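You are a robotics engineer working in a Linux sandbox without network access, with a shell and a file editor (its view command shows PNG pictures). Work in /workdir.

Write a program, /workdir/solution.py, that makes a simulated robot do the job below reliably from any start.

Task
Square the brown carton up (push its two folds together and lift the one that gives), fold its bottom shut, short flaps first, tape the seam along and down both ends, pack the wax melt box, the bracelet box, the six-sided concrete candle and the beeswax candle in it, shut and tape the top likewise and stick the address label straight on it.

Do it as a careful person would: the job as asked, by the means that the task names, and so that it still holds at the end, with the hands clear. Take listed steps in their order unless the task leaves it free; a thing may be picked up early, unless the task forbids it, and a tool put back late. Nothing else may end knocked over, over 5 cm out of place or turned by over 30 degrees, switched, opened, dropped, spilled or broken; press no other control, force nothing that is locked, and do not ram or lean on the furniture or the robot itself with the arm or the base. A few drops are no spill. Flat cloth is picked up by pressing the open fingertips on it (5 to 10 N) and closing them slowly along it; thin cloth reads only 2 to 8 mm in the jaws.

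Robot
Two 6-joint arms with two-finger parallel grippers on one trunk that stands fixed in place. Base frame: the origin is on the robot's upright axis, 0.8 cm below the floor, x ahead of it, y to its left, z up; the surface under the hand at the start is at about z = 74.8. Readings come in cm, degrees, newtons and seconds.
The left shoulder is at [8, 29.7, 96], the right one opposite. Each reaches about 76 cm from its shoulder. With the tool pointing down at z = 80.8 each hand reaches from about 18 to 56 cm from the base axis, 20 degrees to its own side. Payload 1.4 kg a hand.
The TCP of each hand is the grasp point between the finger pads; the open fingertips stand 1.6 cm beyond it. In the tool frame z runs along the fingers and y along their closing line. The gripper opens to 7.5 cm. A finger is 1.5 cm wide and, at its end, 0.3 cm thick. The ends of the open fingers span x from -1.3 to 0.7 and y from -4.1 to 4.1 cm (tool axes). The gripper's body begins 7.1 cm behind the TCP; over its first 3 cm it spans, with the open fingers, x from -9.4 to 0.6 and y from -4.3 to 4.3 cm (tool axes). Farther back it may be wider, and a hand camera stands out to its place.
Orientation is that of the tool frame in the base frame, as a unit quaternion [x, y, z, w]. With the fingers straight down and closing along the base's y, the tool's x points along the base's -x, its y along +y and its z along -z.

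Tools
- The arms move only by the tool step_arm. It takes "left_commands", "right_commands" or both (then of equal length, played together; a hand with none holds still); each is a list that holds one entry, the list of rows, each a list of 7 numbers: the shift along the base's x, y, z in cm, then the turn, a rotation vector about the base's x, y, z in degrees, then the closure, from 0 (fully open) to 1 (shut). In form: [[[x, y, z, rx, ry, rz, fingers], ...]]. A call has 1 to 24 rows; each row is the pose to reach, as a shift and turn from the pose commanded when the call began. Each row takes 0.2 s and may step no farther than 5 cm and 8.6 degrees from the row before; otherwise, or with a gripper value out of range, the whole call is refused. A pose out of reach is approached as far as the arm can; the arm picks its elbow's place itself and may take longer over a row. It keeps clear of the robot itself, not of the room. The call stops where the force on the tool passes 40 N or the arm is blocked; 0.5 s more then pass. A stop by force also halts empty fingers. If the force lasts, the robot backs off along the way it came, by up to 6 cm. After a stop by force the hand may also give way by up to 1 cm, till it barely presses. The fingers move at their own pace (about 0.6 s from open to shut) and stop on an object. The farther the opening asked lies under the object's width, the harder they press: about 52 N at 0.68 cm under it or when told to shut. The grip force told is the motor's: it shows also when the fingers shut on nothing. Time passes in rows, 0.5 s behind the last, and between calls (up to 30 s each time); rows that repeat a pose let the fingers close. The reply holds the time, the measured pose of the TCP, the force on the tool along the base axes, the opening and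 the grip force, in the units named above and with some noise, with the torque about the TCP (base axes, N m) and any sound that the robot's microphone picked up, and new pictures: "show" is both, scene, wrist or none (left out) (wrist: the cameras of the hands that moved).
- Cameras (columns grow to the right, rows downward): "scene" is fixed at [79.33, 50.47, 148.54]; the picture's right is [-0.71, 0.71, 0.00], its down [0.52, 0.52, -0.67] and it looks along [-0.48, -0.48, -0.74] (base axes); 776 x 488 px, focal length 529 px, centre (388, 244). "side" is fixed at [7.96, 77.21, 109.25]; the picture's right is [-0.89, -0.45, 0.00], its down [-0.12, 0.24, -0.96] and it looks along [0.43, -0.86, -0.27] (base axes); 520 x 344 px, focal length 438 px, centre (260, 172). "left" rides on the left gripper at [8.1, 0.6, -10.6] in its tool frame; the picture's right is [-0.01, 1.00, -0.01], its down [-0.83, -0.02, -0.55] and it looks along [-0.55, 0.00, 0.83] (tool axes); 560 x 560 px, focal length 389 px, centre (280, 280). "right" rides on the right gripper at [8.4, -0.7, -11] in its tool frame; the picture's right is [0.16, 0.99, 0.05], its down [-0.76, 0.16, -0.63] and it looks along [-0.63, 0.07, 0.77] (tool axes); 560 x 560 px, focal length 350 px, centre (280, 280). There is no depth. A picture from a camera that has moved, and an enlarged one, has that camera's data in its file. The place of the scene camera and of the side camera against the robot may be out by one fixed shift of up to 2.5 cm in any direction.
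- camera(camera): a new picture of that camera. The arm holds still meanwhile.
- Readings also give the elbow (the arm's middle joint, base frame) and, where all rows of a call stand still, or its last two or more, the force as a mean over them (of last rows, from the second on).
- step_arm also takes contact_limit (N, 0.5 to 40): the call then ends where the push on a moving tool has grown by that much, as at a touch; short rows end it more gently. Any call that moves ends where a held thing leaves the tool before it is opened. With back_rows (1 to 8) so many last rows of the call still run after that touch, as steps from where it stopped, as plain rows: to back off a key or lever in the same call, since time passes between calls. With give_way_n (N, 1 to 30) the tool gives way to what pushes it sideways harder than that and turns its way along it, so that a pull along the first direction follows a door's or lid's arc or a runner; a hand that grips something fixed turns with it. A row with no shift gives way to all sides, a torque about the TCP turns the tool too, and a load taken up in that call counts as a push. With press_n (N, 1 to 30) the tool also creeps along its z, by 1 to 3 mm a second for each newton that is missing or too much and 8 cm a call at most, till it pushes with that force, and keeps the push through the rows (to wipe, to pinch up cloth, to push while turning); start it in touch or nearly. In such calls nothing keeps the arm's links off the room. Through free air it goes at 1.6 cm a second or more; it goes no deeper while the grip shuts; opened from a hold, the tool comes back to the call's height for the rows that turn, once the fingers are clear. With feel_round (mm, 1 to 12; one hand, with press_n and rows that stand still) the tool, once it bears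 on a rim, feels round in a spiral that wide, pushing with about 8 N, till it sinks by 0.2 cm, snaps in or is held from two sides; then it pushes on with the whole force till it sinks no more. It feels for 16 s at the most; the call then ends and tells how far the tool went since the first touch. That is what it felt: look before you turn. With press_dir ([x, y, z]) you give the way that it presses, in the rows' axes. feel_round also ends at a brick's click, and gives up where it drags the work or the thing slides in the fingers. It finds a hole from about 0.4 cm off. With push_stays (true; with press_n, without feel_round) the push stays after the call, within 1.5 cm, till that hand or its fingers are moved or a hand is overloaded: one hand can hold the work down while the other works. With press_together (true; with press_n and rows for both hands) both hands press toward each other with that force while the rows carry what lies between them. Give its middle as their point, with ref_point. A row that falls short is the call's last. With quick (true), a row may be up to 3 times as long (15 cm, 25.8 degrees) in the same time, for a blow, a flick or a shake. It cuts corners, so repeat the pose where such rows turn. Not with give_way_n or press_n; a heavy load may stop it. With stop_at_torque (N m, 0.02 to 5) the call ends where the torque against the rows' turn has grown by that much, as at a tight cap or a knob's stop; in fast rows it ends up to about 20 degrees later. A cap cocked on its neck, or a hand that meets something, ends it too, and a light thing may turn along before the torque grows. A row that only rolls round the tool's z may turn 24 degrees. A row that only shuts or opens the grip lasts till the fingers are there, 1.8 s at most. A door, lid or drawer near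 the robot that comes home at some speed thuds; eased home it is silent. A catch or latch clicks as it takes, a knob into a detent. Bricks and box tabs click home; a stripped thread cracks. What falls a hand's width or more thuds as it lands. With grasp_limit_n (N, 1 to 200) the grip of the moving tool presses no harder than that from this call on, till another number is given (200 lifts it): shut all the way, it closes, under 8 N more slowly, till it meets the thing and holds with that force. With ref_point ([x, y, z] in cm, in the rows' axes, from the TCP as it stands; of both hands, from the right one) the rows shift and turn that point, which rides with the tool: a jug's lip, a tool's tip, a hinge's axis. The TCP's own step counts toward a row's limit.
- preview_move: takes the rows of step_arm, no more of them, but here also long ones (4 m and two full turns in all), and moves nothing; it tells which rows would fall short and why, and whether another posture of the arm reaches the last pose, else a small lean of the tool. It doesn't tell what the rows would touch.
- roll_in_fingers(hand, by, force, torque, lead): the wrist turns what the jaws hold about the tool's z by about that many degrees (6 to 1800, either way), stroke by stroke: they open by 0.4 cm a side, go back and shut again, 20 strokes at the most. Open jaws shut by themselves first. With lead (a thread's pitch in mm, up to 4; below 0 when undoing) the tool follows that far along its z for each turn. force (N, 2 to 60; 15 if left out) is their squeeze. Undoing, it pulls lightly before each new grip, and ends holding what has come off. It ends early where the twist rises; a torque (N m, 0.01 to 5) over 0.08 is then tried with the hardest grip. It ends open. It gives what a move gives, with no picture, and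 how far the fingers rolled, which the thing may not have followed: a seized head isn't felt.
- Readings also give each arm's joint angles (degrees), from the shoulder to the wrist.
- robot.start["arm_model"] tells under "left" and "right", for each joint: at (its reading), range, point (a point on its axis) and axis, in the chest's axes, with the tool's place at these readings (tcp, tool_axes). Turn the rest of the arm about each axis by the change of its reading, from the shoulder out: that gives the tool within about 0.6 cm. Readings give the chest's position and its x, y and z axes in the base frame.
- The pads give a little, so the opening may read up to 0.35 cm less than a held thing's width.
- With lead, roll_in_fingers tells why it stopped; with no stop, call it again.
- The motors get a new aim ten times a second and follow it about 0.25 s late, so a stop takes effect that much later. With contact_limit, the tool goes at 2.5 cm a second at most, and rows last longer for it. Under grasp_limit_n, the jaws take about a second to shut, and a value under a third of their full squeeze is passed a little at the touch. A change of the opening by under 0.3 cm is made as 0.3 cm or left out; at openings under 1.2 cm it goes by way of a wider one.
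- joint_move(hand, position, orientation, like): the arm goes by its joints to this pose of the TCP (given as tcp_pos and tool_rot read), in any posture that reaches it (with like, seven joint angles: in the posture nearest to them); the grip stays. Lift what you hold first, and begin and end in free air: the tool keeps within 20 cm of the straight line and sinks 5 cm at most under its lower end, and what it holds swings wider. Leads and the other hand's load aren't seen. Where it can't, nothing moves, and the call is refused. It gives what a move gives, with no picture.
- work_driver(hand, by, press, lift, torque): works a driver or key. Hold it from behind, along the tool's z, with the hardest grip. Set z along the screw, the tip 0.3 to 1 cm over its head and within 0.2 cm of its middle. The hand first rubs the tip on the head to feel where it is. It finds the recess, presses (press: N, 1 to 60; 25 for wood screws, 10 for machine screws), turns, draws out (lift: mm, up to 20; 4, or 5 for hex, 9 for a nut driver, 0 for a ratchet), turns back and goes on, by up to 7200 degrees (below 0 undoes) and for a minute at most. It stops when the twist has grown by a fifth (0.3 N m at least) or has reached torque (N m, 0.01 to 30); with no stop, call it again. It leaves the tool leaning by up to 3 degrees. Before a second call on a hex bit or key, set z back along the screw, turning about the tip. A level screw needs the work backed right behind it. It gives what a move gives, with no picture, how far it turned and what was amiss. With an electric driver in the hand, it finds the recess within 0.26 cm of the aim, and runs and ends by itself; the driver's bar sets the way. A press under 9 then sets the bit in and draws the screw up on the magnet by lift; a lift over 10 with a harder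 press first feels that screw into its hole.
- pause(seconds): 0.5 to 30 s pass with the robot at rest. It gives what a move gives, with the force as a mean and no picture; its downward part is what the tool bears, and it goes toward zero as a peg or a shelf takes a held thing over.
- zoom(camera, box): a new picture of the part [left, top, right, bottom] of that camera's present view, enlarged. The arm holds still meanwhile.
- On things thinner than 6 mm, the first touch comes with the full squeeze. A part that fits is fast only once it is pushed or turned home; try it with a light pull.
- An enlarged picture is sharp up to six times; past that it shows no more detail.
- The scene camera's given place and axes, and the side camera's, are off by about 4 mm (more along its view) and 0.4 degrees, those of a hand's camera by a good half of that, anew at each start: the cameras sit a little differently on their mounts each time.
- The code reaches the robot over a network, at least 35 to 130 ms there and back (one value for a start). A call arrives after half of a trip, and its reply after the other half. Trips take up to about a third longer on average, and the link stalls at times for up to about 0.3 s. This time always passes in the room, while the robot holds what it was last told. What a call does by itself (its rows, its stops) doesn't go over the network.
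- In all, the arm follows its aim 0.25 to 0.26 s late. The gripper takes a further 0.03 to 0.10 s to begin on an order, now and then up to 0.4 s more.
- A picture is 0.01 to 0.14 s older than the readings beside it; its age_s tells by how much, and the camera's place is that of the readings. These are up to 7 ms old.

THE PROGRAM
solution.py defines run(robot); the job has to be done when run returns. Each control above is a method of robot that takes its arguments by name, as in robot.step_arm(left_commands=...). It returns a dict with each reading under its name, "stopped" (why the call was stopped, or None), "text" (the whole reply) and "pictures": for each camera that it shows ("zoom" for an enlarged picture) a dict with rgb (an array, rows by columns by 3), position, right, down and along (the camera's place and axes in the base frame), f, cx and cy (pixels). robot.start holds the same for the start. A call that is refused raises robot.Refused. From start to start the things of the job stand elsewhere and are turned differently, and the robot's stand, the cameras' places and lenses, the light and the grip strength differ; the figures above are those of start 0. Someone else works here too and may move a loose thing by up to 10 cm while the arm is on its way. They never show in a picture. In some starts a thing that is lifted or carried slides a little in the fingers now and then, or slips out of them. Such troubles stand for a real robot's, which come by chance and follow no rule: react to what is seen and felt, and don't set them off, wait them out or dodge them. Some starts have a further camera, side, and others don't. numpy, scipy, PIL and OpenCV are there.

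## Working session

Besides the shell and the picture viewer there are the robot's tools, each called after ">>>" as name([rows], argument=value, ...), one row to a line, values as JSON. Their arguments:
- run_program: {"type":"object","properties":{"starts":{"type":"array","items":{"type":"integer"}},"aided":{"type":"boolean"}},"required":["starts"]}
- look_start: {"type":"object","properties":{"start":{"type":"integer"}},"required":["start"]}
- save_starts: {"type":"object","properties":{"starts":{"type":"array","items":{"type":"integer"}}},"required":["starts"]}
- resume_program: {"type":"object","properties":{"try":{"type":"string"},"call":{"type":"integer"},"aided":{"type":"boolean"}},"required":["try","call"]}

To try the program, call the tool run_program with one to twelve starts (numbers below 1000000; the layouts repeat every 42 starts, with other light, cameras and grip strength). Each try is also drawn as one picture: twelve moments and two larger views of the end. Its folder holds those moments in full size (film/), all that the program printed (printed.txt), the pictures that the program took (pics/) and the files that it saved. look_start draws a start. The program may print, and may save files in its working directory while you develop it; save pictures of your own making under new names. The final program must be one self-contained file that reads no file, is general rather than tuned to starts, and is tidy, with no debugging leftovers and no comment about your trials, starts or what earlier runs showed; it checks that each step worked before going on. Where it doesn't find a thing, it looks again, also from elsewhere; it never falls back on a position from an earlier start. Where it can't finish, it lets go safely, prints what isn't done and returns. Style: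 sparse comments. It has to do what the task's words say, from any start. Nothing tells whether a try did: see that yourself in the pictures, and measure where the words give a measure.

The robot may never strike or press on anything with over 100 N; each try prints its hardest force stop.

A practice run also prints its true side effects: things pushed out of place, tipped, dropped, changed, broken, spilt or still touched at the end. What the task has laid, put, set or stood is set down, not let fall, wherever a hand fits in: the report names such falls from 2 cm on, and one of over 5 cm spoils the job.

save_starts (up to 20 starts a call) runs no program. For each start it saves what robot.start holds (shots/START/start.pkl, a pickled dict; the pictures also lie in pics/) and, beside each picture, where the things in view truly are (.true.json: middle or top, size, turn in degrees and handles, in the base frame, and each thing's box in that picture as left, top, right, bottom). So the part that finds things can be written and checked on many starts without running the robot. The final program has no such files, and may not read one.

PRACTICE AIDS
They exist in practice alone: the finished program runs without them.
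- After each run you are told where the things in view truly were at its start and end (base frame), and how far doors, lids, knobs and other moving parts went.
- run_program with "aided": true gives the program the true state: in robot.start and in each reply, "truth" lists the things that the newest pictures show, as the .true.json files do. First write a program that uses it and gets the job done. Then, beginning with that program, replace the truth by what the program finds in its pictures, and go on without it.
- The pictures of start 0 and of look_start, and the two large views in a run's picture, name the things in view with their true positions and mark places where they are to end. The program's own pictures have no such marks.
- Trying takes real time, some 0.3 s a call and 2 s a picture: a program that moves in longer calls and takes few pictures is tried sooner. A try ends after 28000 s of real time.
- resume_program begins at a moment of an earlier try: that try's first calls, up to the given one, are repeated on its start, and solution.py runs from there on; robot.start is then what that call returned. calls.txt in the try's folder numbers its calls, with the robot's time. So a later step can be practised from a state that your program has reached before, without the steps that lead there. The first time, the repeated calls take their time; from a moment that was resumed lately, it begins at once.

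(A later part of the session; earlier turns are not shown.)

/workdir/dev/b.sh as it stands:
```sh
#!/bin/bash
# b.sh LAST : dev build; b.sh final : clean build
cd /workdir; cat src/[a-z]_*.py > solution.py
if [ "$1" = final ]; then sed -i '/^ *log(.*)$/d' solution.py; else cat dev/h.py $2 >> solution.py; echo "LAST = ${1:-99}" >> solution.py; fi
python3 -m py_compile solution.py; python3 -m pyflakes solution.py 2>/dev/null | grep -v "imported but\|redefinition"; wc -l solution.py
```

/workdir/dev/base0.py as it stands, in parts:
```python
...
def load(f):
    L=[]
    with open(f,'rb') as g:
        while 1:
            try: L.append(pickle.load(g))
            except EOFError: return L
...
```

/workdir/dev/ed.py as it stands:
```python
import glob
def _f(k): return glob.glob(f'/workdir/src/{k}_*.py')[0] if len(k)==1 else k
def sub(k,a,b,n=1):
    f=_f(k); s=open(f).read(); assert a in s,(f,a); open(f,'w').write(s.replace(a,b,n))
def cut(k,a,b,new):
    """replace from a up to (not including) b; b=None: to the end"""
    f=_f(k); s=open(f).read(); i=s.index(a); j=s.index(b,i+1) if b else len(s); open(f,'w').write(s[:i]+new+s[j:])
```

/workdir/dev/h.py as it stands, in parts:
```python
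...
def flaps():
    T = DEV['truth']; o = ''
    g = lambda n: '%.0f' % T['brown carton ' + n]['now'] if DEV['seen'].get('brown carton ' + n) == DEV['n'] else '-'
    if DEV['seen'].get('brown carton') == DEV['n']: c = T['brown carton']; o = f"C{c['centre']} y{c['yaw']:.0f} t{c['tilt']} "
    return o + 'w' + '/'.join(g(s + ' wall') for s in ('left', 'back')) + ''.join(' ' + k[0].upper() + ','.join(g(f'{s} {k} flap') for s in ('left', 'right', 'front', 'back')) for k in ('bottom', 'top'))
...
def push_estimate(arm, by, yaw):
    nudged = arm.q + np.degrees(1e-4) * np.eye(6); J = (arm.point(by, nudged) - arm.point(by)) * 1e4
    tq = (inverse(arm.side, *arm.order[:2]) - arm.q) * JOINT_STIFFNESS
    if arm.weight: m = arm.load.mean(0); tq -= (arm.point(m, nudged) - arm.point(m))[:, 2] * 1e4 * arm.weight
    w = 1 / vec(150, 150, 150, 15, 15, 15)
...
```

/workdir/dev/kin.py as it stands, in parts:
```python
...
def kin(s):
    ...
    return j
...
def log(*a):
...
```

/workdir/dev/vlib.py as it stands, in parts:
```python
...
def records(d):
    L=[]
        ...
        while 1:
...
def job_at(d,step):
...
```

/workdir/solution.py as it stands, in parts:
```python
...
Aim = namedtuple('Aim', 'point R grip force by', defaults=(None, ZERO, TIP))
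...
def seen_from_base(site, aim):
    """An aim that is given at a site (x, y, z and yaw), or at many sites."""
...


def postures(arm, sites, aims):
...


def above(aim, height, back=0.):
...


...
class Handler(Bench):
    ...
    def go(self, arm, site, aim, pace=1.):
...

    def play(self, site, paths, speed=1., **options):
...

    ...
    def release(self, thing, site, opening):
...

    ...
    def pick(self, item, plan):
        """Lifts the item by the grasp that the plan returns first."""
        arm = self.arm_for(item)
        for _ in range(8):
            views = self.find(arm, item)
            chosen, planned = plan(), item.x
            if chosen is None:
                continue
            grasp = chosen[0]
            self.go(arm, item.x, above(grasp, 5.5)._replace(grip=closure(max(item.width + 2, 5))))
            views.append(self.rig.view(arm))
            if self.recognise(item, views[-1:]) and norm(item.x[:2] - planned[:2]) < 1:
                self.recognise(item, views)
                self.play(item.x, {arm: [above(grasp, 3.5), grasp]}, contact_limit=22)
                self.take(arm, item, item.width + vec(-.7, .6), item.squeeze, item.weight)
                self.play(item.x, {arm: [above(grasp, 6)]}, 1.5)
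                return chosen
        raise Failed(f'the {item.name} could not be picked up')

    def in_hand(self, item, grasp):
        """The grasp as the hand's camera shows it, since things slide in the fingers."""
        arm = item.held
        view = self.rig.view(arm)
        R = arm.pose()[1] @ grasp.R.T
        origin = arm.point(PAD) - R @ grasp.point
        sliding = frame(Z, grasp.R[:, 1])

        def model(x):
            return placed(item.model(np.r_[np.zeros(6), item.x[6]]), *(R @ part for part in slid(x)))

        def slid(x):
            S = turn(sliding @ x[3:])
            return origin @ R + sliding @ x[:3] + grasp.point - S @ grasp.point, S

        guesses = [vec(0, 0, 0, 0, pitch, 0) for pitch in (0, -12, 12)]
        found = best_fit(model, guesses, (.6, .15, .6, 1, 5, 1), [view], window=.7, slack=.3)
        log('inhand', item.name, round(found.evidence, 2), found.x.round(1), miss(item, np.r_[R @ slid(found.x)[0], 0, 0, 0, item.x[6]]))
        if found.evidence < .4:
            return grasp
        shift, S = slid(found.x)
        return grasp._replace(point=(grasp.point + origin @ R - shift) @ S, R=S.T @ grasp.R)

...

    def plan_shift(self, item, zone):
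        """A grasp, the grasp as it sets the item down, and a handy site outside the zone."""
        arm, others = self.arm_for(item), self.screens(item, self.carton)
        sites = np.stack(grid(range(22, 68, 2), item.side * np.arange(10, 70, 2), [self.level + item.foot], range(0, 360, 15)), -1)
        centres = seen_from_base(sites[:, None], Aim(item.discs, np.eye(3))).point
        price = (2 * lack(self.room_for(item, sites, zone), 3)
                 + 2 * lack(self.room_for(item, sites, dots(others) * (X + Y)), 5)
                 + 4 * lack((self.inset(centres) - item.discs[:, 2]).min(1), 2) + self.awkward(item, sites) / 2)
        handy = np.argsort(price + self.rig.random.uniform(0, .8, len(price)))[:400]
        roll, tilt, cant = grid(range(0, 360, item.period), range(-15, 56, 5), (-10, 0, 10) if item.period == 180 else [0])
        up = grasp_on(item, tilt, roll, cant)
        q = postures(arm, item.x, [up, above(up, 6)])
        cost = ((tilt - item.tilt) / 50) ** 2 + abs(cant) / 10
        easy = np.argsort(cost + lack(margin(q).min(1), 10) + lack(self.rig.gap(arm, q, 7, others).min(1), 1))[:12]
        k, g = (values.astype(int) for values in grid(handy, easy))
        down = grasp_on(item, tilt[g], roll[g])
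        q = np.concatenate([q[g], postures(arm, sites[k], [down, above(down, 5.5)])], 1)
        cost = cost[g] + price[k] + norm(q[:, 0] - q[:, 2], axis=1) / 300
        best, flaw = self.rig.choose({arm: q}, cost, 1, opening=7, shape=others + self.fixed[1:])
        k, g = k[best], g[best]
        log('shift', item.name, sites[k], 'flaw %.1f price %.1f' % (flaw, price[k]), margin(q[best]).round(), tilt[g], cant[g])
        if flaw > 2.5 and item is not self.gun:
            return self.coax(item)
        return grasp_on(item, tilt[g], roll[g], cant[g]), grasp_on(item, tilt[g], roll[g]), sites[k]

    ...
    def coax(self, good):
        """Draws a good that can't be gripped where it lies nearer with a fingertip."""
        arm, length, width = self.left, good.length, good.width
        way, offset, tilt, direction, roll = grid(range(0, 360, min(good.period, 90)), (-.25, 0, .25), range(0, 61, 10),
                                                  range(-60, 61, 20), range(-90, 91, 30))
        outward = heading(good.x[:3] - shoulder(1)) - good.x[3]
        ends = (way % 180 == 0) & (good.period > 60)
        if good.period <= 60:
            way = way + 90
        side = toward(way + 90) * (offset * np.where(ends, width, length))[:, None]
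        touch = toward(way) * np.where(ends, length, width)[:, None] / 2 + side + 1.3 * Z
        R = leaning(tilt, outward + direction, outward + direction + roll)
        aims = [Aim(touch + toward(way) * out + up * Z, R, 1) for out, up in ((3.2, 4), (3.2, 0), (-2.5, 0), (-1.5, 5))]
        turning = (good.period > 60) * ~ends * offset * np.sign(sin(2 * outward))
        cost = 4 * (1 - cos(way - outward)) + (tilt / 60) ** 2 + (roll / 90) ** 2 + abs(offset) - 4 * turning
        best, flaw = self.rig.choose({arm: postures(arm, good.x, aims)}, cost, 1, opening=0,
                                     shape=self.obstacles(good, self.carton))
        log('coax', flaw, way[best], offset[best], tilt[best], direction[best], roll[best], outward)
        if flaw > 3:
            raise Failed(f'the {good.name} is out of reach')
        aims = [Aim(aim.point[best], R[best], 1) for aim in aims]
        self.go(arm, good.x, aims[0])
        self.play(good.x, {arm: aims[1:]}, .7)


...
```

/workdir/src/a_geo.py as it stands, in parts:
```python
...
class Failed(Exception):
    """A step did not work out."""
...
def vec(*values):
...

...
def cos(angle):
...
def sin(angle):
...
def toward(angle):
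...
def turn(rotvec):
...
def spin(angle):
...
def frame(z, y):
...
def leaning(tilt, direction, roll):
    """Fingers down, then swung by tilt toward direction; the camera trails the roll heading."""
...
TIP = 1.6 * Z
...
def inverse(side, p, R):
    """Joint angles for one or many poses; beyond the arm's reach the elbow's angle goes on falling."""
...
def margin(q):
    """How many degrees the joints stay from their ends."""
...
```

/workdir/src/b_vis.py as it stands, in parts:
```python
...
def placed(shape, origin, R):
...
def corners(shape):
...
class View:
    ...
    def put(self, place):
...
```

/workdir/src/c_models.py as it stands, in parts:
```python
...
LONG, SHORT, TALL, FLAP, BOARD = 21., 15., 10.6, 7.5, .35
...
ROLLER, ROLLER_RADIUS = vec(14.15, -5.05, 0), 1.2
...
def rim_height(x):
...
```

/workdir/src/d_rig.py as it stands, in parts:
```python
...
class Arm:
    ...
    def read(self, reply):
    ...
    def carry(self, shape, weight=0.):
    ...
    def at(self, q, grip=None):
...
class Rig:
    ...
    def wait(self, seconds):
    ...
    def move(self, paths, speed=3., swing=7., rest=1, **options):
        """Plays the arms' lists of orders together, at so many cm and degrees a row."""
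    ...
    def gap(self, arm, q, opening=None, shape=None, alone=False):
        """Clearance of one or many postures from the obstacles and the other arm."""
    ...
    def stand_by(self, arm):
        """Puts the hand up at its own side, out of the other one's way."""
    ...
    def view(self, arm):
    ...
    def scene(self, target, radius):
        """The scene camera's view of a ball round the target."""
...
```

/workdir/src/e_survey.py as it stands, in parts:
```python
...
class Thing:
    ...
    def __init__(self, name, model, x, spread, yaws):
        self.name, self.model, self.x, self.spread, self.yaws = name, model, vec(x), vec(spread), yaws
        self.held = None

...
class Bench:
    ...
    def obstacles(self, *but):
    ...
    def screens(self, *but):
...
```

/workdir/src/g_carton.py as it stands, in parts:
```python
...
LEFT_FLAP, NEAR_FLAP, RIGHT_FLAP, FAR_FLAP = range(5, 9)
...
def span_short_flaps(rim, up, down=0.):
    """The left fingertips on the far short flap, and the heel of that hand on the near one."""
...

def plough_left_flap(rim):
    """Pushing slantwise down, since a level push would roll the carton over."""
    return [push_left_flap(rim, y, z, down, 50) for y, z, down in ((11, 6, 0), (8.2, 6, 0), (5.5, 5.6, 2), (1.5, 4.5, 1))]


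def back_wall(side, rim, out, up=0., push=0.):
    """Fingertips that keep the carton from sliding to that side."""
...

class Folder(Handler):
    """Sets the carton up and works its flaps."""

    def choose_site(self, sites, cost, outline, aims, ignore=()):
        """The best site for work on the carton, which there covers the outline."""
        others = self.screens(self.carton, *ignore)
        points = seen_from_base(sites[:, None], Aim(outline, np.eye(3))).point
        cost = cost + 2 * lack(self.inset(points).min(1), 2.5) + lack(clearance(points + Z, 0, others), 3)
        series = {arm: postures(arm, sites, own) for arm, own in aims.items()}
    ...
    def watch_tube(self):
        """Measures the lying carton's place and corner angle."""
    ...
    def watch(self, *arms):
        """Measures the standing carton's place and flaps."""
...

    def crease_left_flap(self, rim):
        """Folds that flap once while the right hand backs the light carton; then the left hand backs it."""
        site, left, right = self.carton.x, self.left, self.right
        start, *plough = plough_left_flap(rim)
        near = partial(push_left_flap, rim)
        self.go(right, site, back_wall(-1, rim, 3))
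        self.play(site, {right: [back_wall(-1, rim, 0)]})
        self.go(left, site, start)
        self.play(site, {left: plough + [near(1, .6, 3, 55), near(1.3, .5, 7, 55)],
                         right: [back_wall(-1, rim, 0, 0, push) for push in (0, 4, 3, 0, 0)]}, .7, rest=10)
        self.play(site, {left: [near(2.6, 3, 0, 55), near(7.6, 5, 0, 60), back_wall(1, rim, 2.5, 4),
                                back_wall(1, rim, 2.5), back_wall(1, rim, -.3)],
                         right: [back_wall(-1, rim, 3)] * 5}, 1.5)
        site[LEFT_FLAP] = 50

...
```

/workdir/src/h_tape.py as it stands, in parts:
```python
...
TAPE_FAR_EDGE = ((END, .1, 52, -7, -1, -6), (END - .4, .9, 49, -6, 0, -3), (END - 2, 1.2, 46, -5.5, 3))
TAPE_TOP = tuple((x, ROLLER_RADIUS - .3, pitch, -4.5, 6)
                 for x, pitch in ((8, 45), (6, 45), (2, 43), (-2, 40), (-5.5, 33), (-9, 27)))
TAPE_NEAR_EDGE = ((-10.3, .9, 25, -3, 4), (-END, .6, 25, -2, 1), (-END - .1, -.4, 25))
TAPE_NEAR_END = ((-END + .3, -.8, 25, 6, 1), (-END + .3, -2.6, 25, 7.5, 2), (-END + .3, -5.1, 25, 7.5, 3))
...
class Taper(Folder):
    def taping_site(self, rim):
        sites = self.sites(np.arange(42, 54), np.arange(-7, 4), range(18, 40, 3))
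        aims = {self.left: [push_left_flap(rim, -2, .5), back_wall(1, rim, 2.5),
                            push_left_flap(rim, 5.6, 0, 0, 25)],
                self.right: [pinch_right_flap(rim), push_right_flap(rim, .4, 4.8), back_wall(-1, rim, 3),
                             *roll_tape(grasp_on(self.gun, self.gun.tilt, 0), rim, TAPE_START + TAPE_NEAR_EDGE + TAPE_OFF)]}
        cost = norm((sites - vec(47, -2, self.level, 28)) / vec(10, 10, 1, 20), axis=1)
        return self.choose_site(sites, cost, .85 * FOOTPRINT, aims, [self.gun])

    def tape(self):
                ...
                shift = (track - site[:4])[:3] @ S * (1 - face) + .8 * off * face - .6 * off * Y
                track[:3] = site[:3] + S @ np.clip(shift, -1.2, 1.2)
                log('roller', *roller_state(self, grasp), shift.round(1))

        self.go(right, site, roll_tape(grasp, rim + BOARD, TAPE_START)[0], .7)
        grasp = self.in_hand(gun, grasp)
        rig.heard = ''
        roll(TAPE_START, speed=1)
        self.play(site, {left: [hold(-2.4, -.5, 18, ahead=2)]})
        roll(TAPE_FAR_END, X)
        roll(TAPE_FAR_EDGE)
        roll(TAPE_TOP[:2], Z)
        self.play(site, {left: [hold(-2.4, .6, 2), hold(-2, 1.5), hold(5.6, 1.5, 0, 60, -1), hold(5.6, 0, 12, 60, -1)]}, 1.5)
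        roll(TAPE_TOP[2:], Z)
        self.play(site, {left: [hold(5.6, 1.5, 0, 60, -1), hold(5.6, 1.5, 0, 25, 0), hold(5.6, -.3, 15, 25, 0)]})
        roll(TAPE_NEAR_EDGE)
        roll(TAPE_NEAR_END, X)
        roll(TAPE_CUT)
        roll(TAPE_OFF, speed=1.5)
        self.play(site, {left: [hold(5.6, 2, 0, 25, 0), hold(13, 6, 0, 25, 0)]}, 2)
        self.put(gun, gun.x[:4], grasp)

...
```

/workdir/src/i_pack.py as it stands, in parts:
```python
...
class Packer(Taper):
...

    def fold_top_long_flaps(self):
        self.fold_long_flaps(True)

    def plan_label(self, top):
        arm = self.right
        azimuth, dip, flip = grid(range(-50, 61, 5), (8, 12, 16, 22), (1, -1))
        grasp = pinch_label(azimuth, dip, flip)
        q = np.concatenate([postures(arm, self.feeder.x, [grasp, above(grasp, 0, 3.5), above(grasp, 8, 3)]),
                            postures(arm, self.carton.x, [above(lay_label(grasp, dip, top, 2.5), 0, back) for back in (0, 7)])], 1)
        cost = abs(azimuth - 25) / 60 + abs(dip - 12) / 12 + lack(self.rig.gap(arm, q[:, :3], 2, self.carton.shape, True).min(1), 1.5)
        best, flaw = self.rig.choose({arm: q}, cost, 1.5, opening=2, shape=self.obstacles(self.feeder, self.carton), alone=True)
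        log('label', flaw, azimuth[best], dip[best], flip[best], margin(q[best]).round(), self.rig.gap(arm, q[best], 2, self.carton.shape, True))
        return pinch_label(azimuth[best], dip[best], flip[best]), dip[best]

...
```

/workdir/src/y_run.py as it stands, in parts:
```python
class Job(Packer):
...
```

View /workdir/view/a.png

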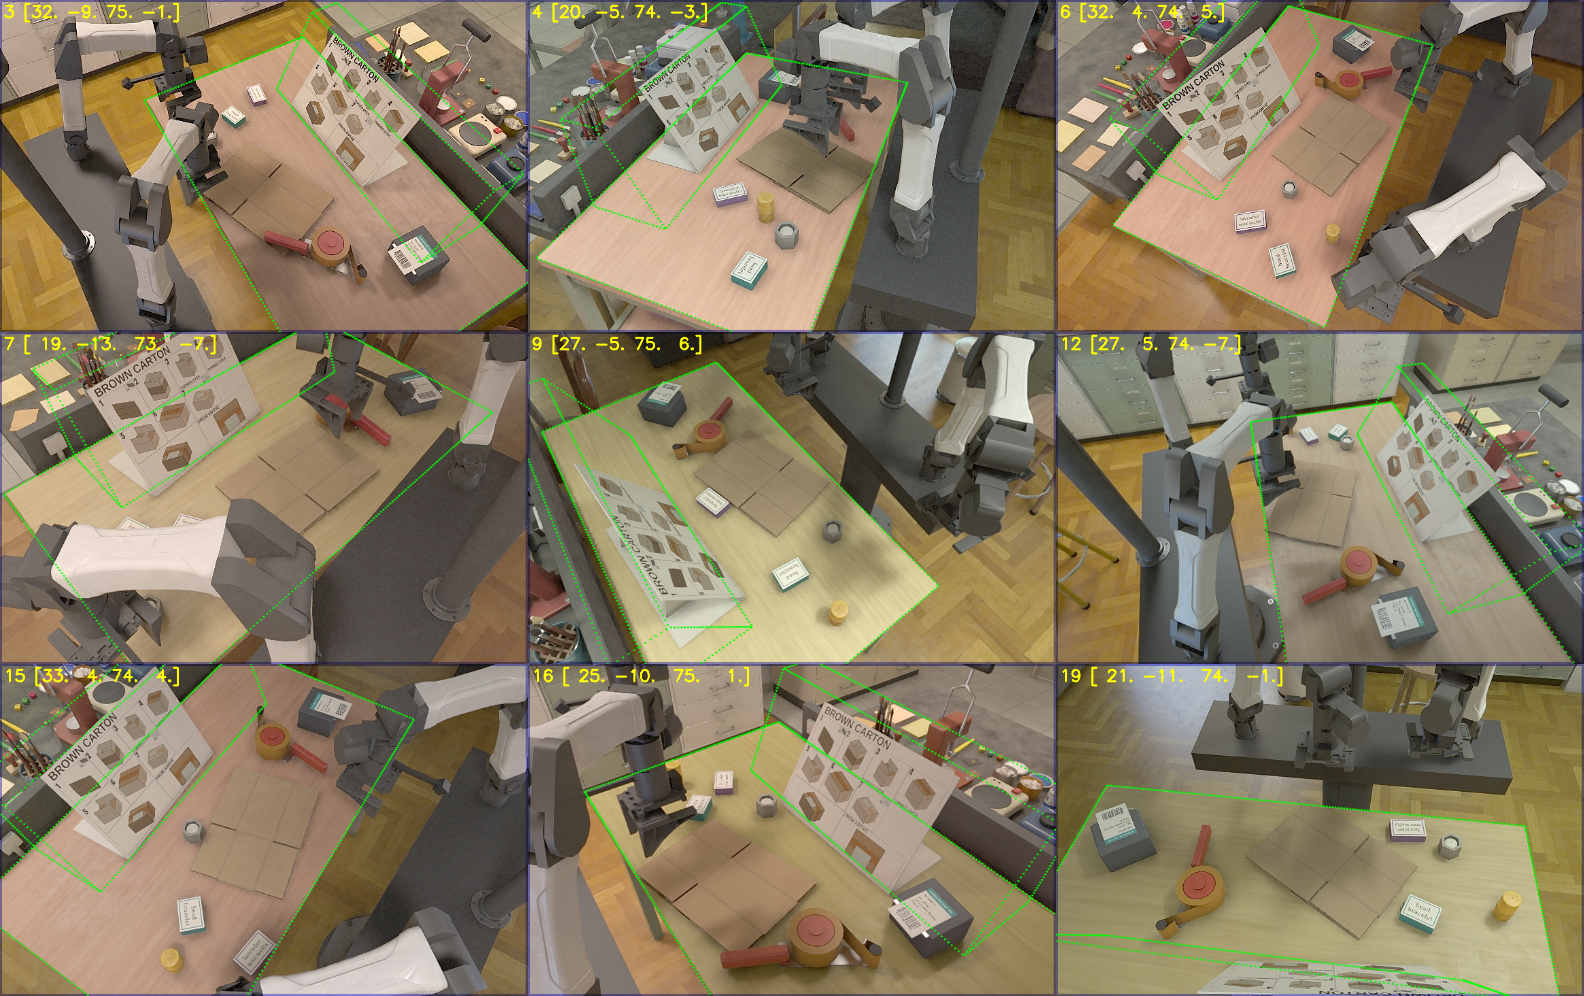

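```bash
cd /workdir && cat > dev/x1.py <<'E'
def push_long_flap(side, rim, angle, push, radius):
    inward = -side * Y
    normal = inward * cos(angle) - Z * sin(angle)
    R = frame(.4 * inward + (.4 - .2 * side) * X - Z, Y)
    point = vec(-1, side * SHORT / 2, rim) + radius * (inward * sin(angle) + Z * cos(angle)) - .6 * normal
    return Aim(point, R, 1, push * normal, vec(-.4, 0, 1.6))
def fold_long_flaps(self):
    carton, arms = self.carton, self.rig.arms
    rim = rim_height(carton.x) + .1
    self.carry(self.taping_site(rim)); site = carton.x; S = spin(site[3])
    def state(tag): log('S', tag, *[f"{((a.point(vec(-.4,0,1.6)) - site[:3]) @ S - rim * Z).round(1)} f{push_estimate(a, TIP, site[3])}" for a in arms], flaps())
    for a in arms: self.go(a, site, push_long_flap(a.side, rim, -25, 0, 9.5))
    def to(*st): self.play(site, {a: [push_long_flap(a.side, rim, *st)] for a in arms}, .7); state(st)
    to(-14, 0, 6.5)
    for st in ((0,0,6),(10,1,6),(20,2,6),(30,3,5.8),(40,4,5.5),(55,5,5),(70,6,4.6),(85,6,4.3),(90,8,4.3)): to(*st)
    self.rig.wait(4)
    for st in ((70,0,4.6),(40,0,5.5),(20,0,6),(55,0,5),(65,0,5),(75,0,4.6),(85,0,4.3),(90,2,4.3),(90,4,4.3)): to(*st)
Job.fold_long_flaps = fold_long_flaps
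E
cat > /tmp/t6.py <<'E'
exec(open('/workdir/dev/kin.py').read()); exec(open('/workdir/dev/x1.py').read())
j=kin('6')
for a in j.rig.arms: print(margin(postures(a,vec(47,-2,74.3,30),[push_long_flap(a.side,18.2,an,0,r) for an,r in((-25,9.5),(-14,6.5),(45,5),(90,4.3))])))
E
python3 /tmp/t6.py; dev/b.sh 5 dev/x1.py; ls runs/063_start[69]/ck_5*
```

```text
[24.05 28.05 28.97 35.27]
[19.21 28.24 38.57 46.92]
1980 solution.py
runs/063_start6/ck_5_146_304.50_37.30.pkl
runs/063_start9/ck_5_153_320.10_35.35.pkl
```

>>> resume_program(try="063_start9", call=153, aided=true)

```text
start 9: the program ran to its end; ended at 382 s after 36 calls; force stops 0; side effects: parcel carton back bottom is still touched; parcel carton front bottom is still touched; picture: runs/064_start9/film.png
truly, at the start (base frame, cm): brown carton middle [43.0, 7.0, 74.9], turned -70.0 degrees; wax melt box middle [62.6, 1.8, 76.1], turned -70.0 degrees; brown carton inside top [38.5, 5.4, 82.6], turned -70.0 degrees; bracelet box middle [53.8, 33.3, 76.3], turned 1.0 degrees; six-sided concrete candle middle [37.2, 28.0, 76.9], turned -33.0 degrees; beeswax candle middle [49.3, 48.1, 78.5], turned -72.0 degrees; address label middle [59.9, -46.1, 82.2], turned -49.0 degrees; brown carton back bottom flap middle [39.5, -10.2, 75.8], turned to 0.0 degrees (shut 90.0, open 0.0); brown carton front bottom flap middle [34.4, 3.9, 74.9], turned to 0.0 degrees (shut 90.0, open 0.0); brown carton left bottom flap middle [33.7, 6.8, 75.5], turned to 0.0 degrees (shut 90.0, open 0.0); brown carton right bottom flap middle [40.9, -12.9, 75.1], turned to -0.0 degrees (shut 90.0, open 0.0); brown carton back wall middle [48.1, -7.1, 75.8], turned to 178.0 degrees (shut 90.0, open 0.0); brown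 carton left wall middle [41.9, 9.8, 75.5], turned to 2.0 degrees (shut 90.0, open 0.0); red tape gun middle [50.5, -25.9, 77.6], turned 37.0 degrees; brown carton back top flap middle [56.7, -4.0, 75.8], turned to 0.0 degrees (shut 90.0, open 0.0); brown carton front top flap middle [51.6, 10.1, 74.9], turned to 0.0 degrees (shut 90.0, open 0.0)
truly, at the end (base frame, cm): brown carton middle [39.9, 9.7, 87.6], turned -147.0 degrees; wax melt box middle [58.0, 30.5, 76.1], turned -74.0 degrees; brown carton inside top [44.1, 3.2, 92.3], turned -147.0 degrees; bracelet box middle [40.0, 41.8, 76.3], turned -60.0 degrees; six-sided concrete candle middle [37.2, 28.0, 76.9], turned -33.0 degrees; beeswax candle middle [49.3, 48.1, 78.5], turned -72.0 degrees; address label middle [59.9, -46.1, 82.2], turned -49.0 degrees; brown carton back bottom flap middle [47.7, -3.5, 96.7], turned to 0.4 degrees (shut 90.0, open 0.0); brown carton right bottom flap middle [38.1, -0.7, 92.2], turned to 94.6 degrees (shut 90.0, open 0.0); brown carton front bottom flap middle [41.7, 7.0, 94.9], turned to 57.8 degrees (shut 90.0, open 0.0); brown carton back wall middle [47.7, -3.5, 87.6], turned to 92.3 degrees (shut 90.0, open 0.0); brown carton left bottom flap middle [49.6, 6.9, 92.4], turned to 91.3 degrees (shut 90.0, open 0.0); brown carton right wall middle [34.8, -2.7, 87.6], turned to 87.7 degrees (shut 90.0, open 0.0); brown carton left wall middle [52.8, 8.8, 87.6], turned to 87.7 degrees (shut 90.0, open 0.0); brown carton back top flap middle [47.9, -3.8, 78.5], turned to -4.4 degrees (shut 90.0, open 0.0); brown carton right top flap middle [34.8, -2.7, 78.8], turned to -0.0 degrees (shut 90.0, open 0.0)
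truly, parts that move: brown carton back bottom flap turns from 90 (shut) to 0 (open) degrees: 0 at the start, -13.8 to 14.7 on the way, 0.4 at the end; brown carton front bottom flap turns from 90 (shut) to 0 (open) degrees: 0 at the start, 0 to 90.4 on the way, 57.8 at the end; brown carton left bottom flap turns from 90 (shut) to 0 (open) degrees: 0 at the start, 0 to 151.5 on the way, 91.3 at the end; brown carton right bottom flap turns from 90 (shut) to 0 (open) degrees: -0 at the start, -0 to 157.1 on the way, 94.6 at the end; brown carton back wall turns from 90 (shut) to 0 (open) degrees: 178 at the start, 45 to 178 on the way, 92.3 at the end; brown carton left wall turns from 90 (shut) to 0 (open) degrees: 2 at the start, 2 to 135 on the way, 87.7 at the end; brown carton back top flap turns from 90 (shut) to 0 (open) degrees: 0 at the start, -4.7 to 0.6 on the way, -4.4 at the end; brown carton front top flap turns from 90 (shut) to 0 (open) degrees: 0 at the start, 0 to 10.8 on the way, 1.7 at the end
cpu 2 s, 235 MB
```

```bash
cd /workdir && ls runs | tail -1; grep " S \|STOP" runs/064*/log.txt | sed 's/  */ /g; s/\[ /[/g; s/, /,/g' | cut -c1-200
```

```text
064_start9
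169 351s S (-14,0,6.5) [-1.2 10. 6.1] f[1 -1 -1] [-1.1 -9.5 5.9] f[0 -1 1] C[42.8,5.2,87.6] y-148 t90 w89/91 B91,95,0,0 T-,-,1,0
170 353s S (0,0,6) [-1.1 8.3 6. ] f[0 -1 -1] [-1.1 -8.1 5.7] f[0 0 1] C[42.8,5.2,87.6] y-148 t90 w89/91 B91,95,0,0 T-,-,1,0
171 354s S (10,1,6) [-1.1 7.3 6. ] f[0 -2 -1] [-1.1 -7.4 5.7] f[1 2 1] C[42.7,5.3,87.6] y-148 t90 w89/91 B91,95,6,5 T-,-,1,0
172 355s S (20,2,6) [-1.2 6.7 5.8] f[0 -4 -3] [-1.1 -6.9 5.5] f[0 4 0] C[42.7,5.3,87.6] y-148 t90 w89/91 B91,95,11,11 T-,-,1,0
173 356s S (30,3,5.8) [-1.2 6. 5.2] f[0 -6 -4] [-0.9 -6.4 5. ] f[0 6 -1] C[42.7,5.3,87.6] y-148 t90 w89/91 B91,95,20,15 T-,-,2,-0
174 358s S (40,4,5.5) [-1.2 5.6 4.3] f[0 -6 -4] [-0.7 -5.8 4.3] f[-1 7 -1] C[42.3,6.1,87.6] y-148 t90 w90/90 B91,95,37,14 T-,-,8,-2
175 359s S (55,5,5) [-1.3 5.3 2.8] f[0 -6 -5] [-0.8 -5.2 2.7] f[-1 6 -1] C[41.3,7.0,87.6] y-145 t90 w87/93 B91,95,61,8 T-,-,5,-2
176 361s S (70,6,4.6) [-1.3 5. 1.3] f[0 -5 -4] [-1. -4.9 1.3] f[0 6 -3] C[41.0,7.4,87.6] y-145 t90 w87/93 B91,95,79,5 T-,-,8,-2
177 362s S (85,6,4.3) [-1.3 4.9 0.1] f[0 -4 -5] [-1.1 -4.6 0.9] f[2 5 -8] C[40.8,7.7,87.5] y-145 t90 w87/93 B91,95,90,5 T-,-,10,-4
178 363s S (90,8,4.3) [-1.3 5. -0.1] f[0 -4 -9] [-1. -4.6 0.8] f[3 5 -12] C[40.8,7.8,87.5] y-145 t90 w87/93 B91,95,90,5 T-,-,11,-5
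180 370s S (70,0,4.6) [-1.1 3.9 1.9] f[0 -1 0] [-0.8 -4.2 2. ] f[0 3 0] C[40.7,8.3,87.6] y-146 t89 w88/92 B91,95,80,2 T-,-,3,-2
181 372s S (40,0,5.5) [-0.9 4.3 4.3] f[-1 1 2] [-0.8 -4.5 4.7] f[-1 0 0] C[40.4,8.8,87.6] y-147 t90 w88/92 B91,95,52,2 T-,-,2,-1
182 373s S (20,0,6) [-0.8 5.8 5.8] f[-1 1 2] [-0.9 -6.1 5.9] f[-1 0 0] C[40.4,8.8,87.6] y-147 t90 w88/92 B91,95,52,2 T-,-,2,-1
183 375s S (55,0,5) [-1.1 4.1 3.4] f[0 -1 -1] [-1.2 -3.7 3.1] f[0 -1 1] C[40.4,8.9,87.6] y-147 t90 w88/92 B91,95,52,2 T-,-,2,-1
184 376s S (65,0,5) [-1.1 3.6 2.7] f[0 -1 -1] [-1.2 -3.3 2.5] f[0 0 0] C[40.2,9.3,87.6] y-147 t90 w88/92 B91,95,52,2 T-,-0,-,-1
185 378s S (75,0,4.6) [-1.1 3.4 2. ] f[0 -2 -2] [-1.1 -3.2 1.7] f[0 0 0] C[40.2,9.3,87.6] y-147 t90 w88/92 B91,95,52,2 T-,-0,-,-1
186 379s S (85,0,4.3) [-1.1 3.5 1.1] f[0 -2 -2] [-1.2 -3.2 1.1] f[1 0 -2] C[40.2,9.4,87.6] y-147 t90 w88/92 B91,95,52,2 T-,-0,-,-1
187 380s S (90,2,4.3) [-1. 3.2 0.4] f[0 0 -1] [-1.2 -3. 1. ] f[2 0 -5] C[40.0,9.6,87.6] y-147 t90 w88/92 B91,95,56,1 T-,-0,-,-3
188 381s S (90,4,4.3) [-1. 3.4 0.2] f[0 1 -2] [-1.2 -2.8 0.9] f[1 -1 -6] C[40.0,9.7,87.6] y-147 t90 w88/92 B91,95,58,0 T-,-0,-,-4
```

```bash
cd /workdir
cat > /tmp/t6.py <<'E'
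exec(open('/workdir/dev/vlib.py').read())
d='/workdir/runs/063_start6'; R=records(d); j=job_at(d,6); a=j.right
for n,tool,k,x in R[-3:]:
    for b in j.rig.arms: b.read(x)
    print(n,a.q.round(),a.told[0],j.left.point(), len(k.get('right_commands',[[]])[0]))
print(x['text'][-500:])
rows=vec(k['right_commands'][0]); a.read(R[-2][3])
for r in rows[:14]: print(inverse(-1,a.told[0]+r[:3],turn(r[3:6])@a.told[1]).round(),(a.told[0]+r[:3]).round())
im=cv2.imread(d+'/film.png'); cv2.imwrite('/workdir/view/a.png',im[600:])
E
python3 /tmp/t6.py
```

```text
212 [ -5. -10. 119.  64.  22.  34.] [ 27.6  -15.43 107.88] [45.42 -0.07 91.92] 6
213 [ -5. -10. 119.  65.  22.  33.] [ 27.32 -15.36 108.09] [42.25  7.33 98.38] 0
214 [ -6. -10. 123.  55.  22.  36.] [ 28.74 -15.9  106.28] [42.24  7.32 98.35] 24
, -0.062]
right_contact_force: [-2.6, 1.8, 1.4]
right_torque: [0.35, -0.59, 0.03]
right_grip_width: 2.38
right_grip_force: 50.1
right_joint angles: [-6.0, -10.0, 0.0, 123.0, 55.2, 21.9, 36.2]
right_elbow: [3.39, -29.7, 122.01]
right joints allow a turn about the tool's z of: [80.0, -170.0]
chest position: [0.01, 0.01, 96.0]
chest axes: [[1.0, 0.0, 0.0], [0.0, 1.0, 0.0], [0.0, 0.0, 1.0]]
stops so far: 1
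stopped in row 7 (right hand): the arm was blocked; the commanded pose is now the measured one
[ -5. -10. 120.  65.  26.  35.] [ 27. -16. 106.]
[ -6. -10. 121.  64.  31.  36.] [ 28. -17. 105.]
[ -6. -10. 122.  64.  36.  38.] [ 28. -17. 103.]
[ -7. -10. 123.  63.  41.  40.] [ 28. -18. 102.]
[ -7. -10. 124.  62.  46.  42.] [ 28. -19. 100.]
[ -8. -10. 125.  61.  50.  44.] [ 28. -20.  99.]
[ -8. -10. 126.  60.  55.  46.] [ 28. -21.  97.]
[ -8. -10. 127.  59.  60.  48.] [ 28. -22.  96.]
[ -9. -11. 128.  58.  65.  50.] [ 28. -23.  95.]
[ -9. -11. 129.  57.  70.  53.] [ 28. -24.  94.]
[ -9. -11. 130.  56.  75.  55.] [ 28. -26.  93.]
[ -9. -11. 131.  54.  80.  57.] [ 28. -27.  92.]
[-10. -12. 132.  53.  85.  59.] [ 28. -28.  91.]
[-10. -12. 133.  52.  90.  61.] [ 28. -30.  90.]
```

View /workdir/view/a.png

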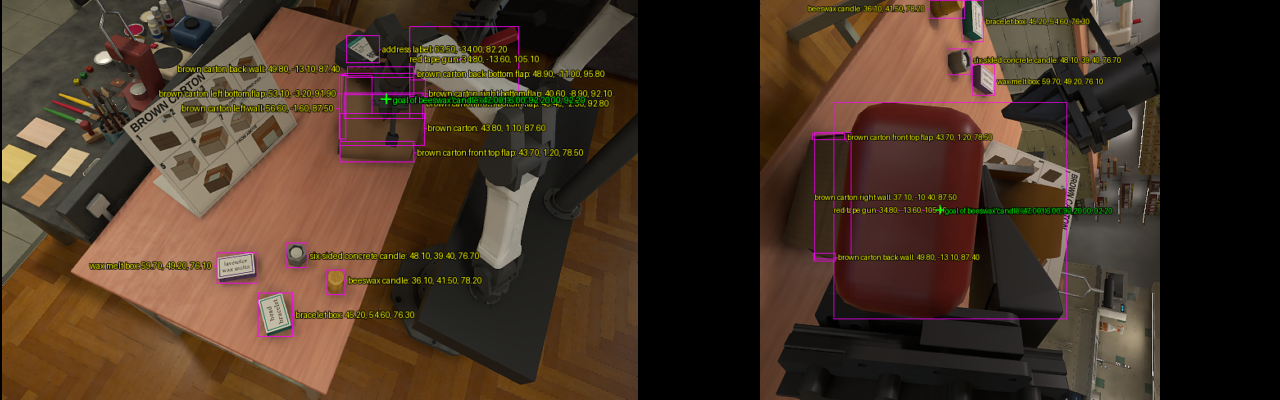

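```bash
cd /workdir && python3 - <<'E'
exec(open('dev/ed.py').read())
cut('g','def plough_left_flap','class Folder','''def back_wall(rim, out, up=0.):
    """The left fingertips keep the carton from sliding their way."""
    return Aim(vec(-3.5, SHORT / 2 + .5 + out, rim - 1.5 + up), leaning(65, -90, -90), .1)


def push_right_flap(rim, y, z, down=0., across=0.):
    return Aim(vec(-4.5, y, rim + z), frame(vec(.75, .9, -1), Y), 1, vec(0, across, -down))


''')
cut('g','    def crease_left_flap',None,'''    def fold_right_flap(self, rim):
        """The left hand meanwhile backs the light carton, or holds short flaps down that would be in the way."""
        site, left, right, push = self.carton.x, self.left, self.right, partial(push_right_flap, rim)
        springy = site[[NEAR_FLAP, FAR_FLAP]].min() < 82 and site[RIGHT_FLAP] < 25
        if springy:
            self.rig.stand_by(right)
            self.go(left, site, span_short_flaps(rim, 9))
            self.play(site, {left: [span_short_flaps(rim, 3.5), span_short_flaps(rim, -.4, 7)]}, .8, rest=3)
        else:
            self.go(left, site, back_wall(rim, 2.5))
            self.play(site, {left: [back_wall(rim, -.3)]})
        self.go(right, site, push(-11.3, 5.8))
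        self.play(site, {right: [push(-8, 5.8), push(-3.8, 5.1, 1)]}, .7)
        if springy:
            self.play(site, {left: [span_short_flaps(rim, 1), span_short_flaps(rim, 10)]}, 1.5)
        self.play(site, {right: [push(.4, 4.8), push(-.1, 2.5, 2), push(-1.6, .6, 7), push(-3.4, .6, 12)]}, .8)
        if not springy:
            self.play(site, {left: [back_wall(rim, 3.5, 1)]}, 2)
        site[[NEAR_FLAP, RIGHT_FLAP, FAR_FLAP]] = 90

    def fold_long_flaps(self):
        """Ends with the left fingers across both flaps."""
        carton, left, right = self.carton, self.left, self.right
        rim = rim_height(carton.x) + .1
        self.carry(self.taping_site(rim))
        self.fold_right_flap(rim)
        site, push, hold = carton.x, partial(push_left_flap, rim), partial(push_right_flap, rim)
        self.watch(left)
        self.go(left, carton.x, push(11, 5.6, 0, 62))
        self.play(np.zeros(4), {
            left: [seen_from_base(carton.x, aim) for aim in (push(8, 5.6, 0, 62), push(4.5, 5.4, 2, 65), push(-1.6, 4.5))],
            right: [seen_from_base(site, hold(-3.4, .6, 14, across)) for across in (0, 4, 0)]}, .7)
        self.play(carton.x, {left: [push(-2.4, .6, 3), push(-2.4, -.1, 14)]}, .8)
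        self.play(site, {right: [hold(-3.4, .6), hold(-4, 4), hold(-7.6, 10)]}, 1.5)
        carton.x[LEFT_FLAP], self.seat = 90, carton.x
        self.watch(right)
        if carton.x[[LEFT_FLAP, RIGHT_FLAP]].min() < 78:
            raise Failed('the long flaps are not shut')
''')
sub('h','''back_wall(1, rim, 2.5),
                            push''','''back_wall(rim, 2.5), push''')
sub('h',' back_wall(-1, rim, 3),','')
sub('h',"self.play(site, {left: [hold(-2.4, -.5, 18, ahead=2)]})","self.play(self.seat, {left: [hold(-2.4, -.5, 18, ahead=2)]})")
cut('h','TAPE_TOP =','TAPE_NEAR_EDGE','''TAPE_TOP = tuple((x, ROLLER_RADIUS - .3, pitch, -pull, 6) for x, pitch, pull in (
    (8, 45, 4.5), (6, 45, 4.5), (6, 45, 1), (2, 43, 4.5), (-2, 40, 4.5), (-5.5, 33, 4.5), (-9, 27, 4.5), (-9, 27, 1)))
''')
sub('h','TAPE_TOP[:2]','TAPE_TOP[:3]'); sub('h','TAPE_TOP[2:]','TAPE_TOP[3:]')
sub('h',"self.play(site, {left: [hold(-2.4, .6, 2), hold(-2, 1.5), hold(5.6","self.play(self.seat, {left: [hold(-2.4, .6, 2), hold(-2, 1.5)]}, 1.5)\n        self.play(site, {left: [hold(5.6")
sub('f','''    def plan_shift(''','''    def card_behind(self, item):
        """The instruction card's room, cut back as far as the item shows it to be free."""
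        ahead = toward(self.table[3])
        return placed(self.fixed[1:], max(0, ((corners(item.shape) - self.table[:3]) @ ahead).max() - 41) * ahead, np.eye(3))

    def plan_shift(''')
sub('f','shape=others + self.fixed[1:])','shape=others + self.card_behind(item))')
sub('f','shape=self.obstacles(good, self.carton))','shape=self.screens(good, self.carton) + self.fixed[:1] + self.card_behind(good))')
sub('f','''        view = self.rig.view(arm)
        R = arm''','''        views = [self.rig.view(arm)] + ([self.rig.scene(arm.point(), 20)] if item is self.gun else [])
        R = arm''')
sub('f','[view], window=.7','views, window=.7')
sub('f','''                self.play(item.x, {arm: [above(grasp, 6)]}, 1.5)
''','''                item.grasp = grasp
                self.play(item.x, {arm: [above(grasp, 6)]}, 1.5)
''')
sub('e','self.held = None','self.held = self.grasp = None')
cut('i','    def fold_top_long_flaps','    def plan_label','')
open('src/y_run.py','w').write('''

# ---------------------------------------------------------------- the job

class Job(Packer):
    STEPS = ('survey', 'make_room', 'square', 'stand', 'fold_short_flaps', 'fold_long_flaps', 'tape', 'turn_over',
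             'open_top', 'pack', 'fold_top_short_flaps', 'fold_long_flaps', 'tape', 'label')

    def back_off(self):
        """Frees both hands after a mishap."""
        rig = self.rig
        for thing in self.things:
            arm = thing.held
            if arm and (thing is self.carton or arm.width < thing.width - 1):
                self.release(thing, np.r_[arm.point(arm.load.mean(0))[:2], thing.x[2:4]], 4)
        for arm in rig.arms:
            if rig.gap(arm, arm.q) < 2.5:
                p, R = arm.told
                rig.move({arm: [arm.at(inverse(arm.side, p - back * R[:, 2] + up * Z, R)) for back, up in ((0, 0), (2, 1), (3, 7))]}, 1.5)
        for thing in self.things:
            if thing.held:
                self.put(thing, thing.x, thing.grasp)

    def do(self, step):
        for attempt in range(3):
            try:
                if attempt:
                    self.back_off()
                    if step not in ('survey', 'make_room'):
                        self.watch_tube() if self.carton.model is lying_carton else self.watch(*self.rig.arms)
                return getattr(self, step)()
            except (Failed, self.rig.robot.Refused) as trouble:
                log('!!TROUBLE', trouble)
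                if attempt == 2 or step == 'tape':
                    raise
''')
E
python3 dev/t5.py 4 2>&1 | grep -v "^side\|^pack\|^site" | cut -c1-200; dev/b.sh 99
```

```text
## 4 [ 32.47  -1.16  73.52 -21.33   2.1 ]
  ! tape 61 {'l': 31} gap -0.7
  ! roll 46 {'r': 24} gap -0.0
  ! roll 46 {'r': 28} gap -0.7
  ! open_top 52 {'r': 6} gap 0.7
  ! fold_right_flap 361 {'r': 37} gap -0.7
  ! tape 61 {'l': 31} gap -0.8
  ! roll 46 {'r': 22} gap -0.2
  ! roll 46 {'r': 26} gap -0.9
label 0.017987875278750242 35.0 12.0 1.0 [24. 20. 21. 25. 17.] [4.   4.   4.   0.44 3.01]
10 764
1983 solution.py
```

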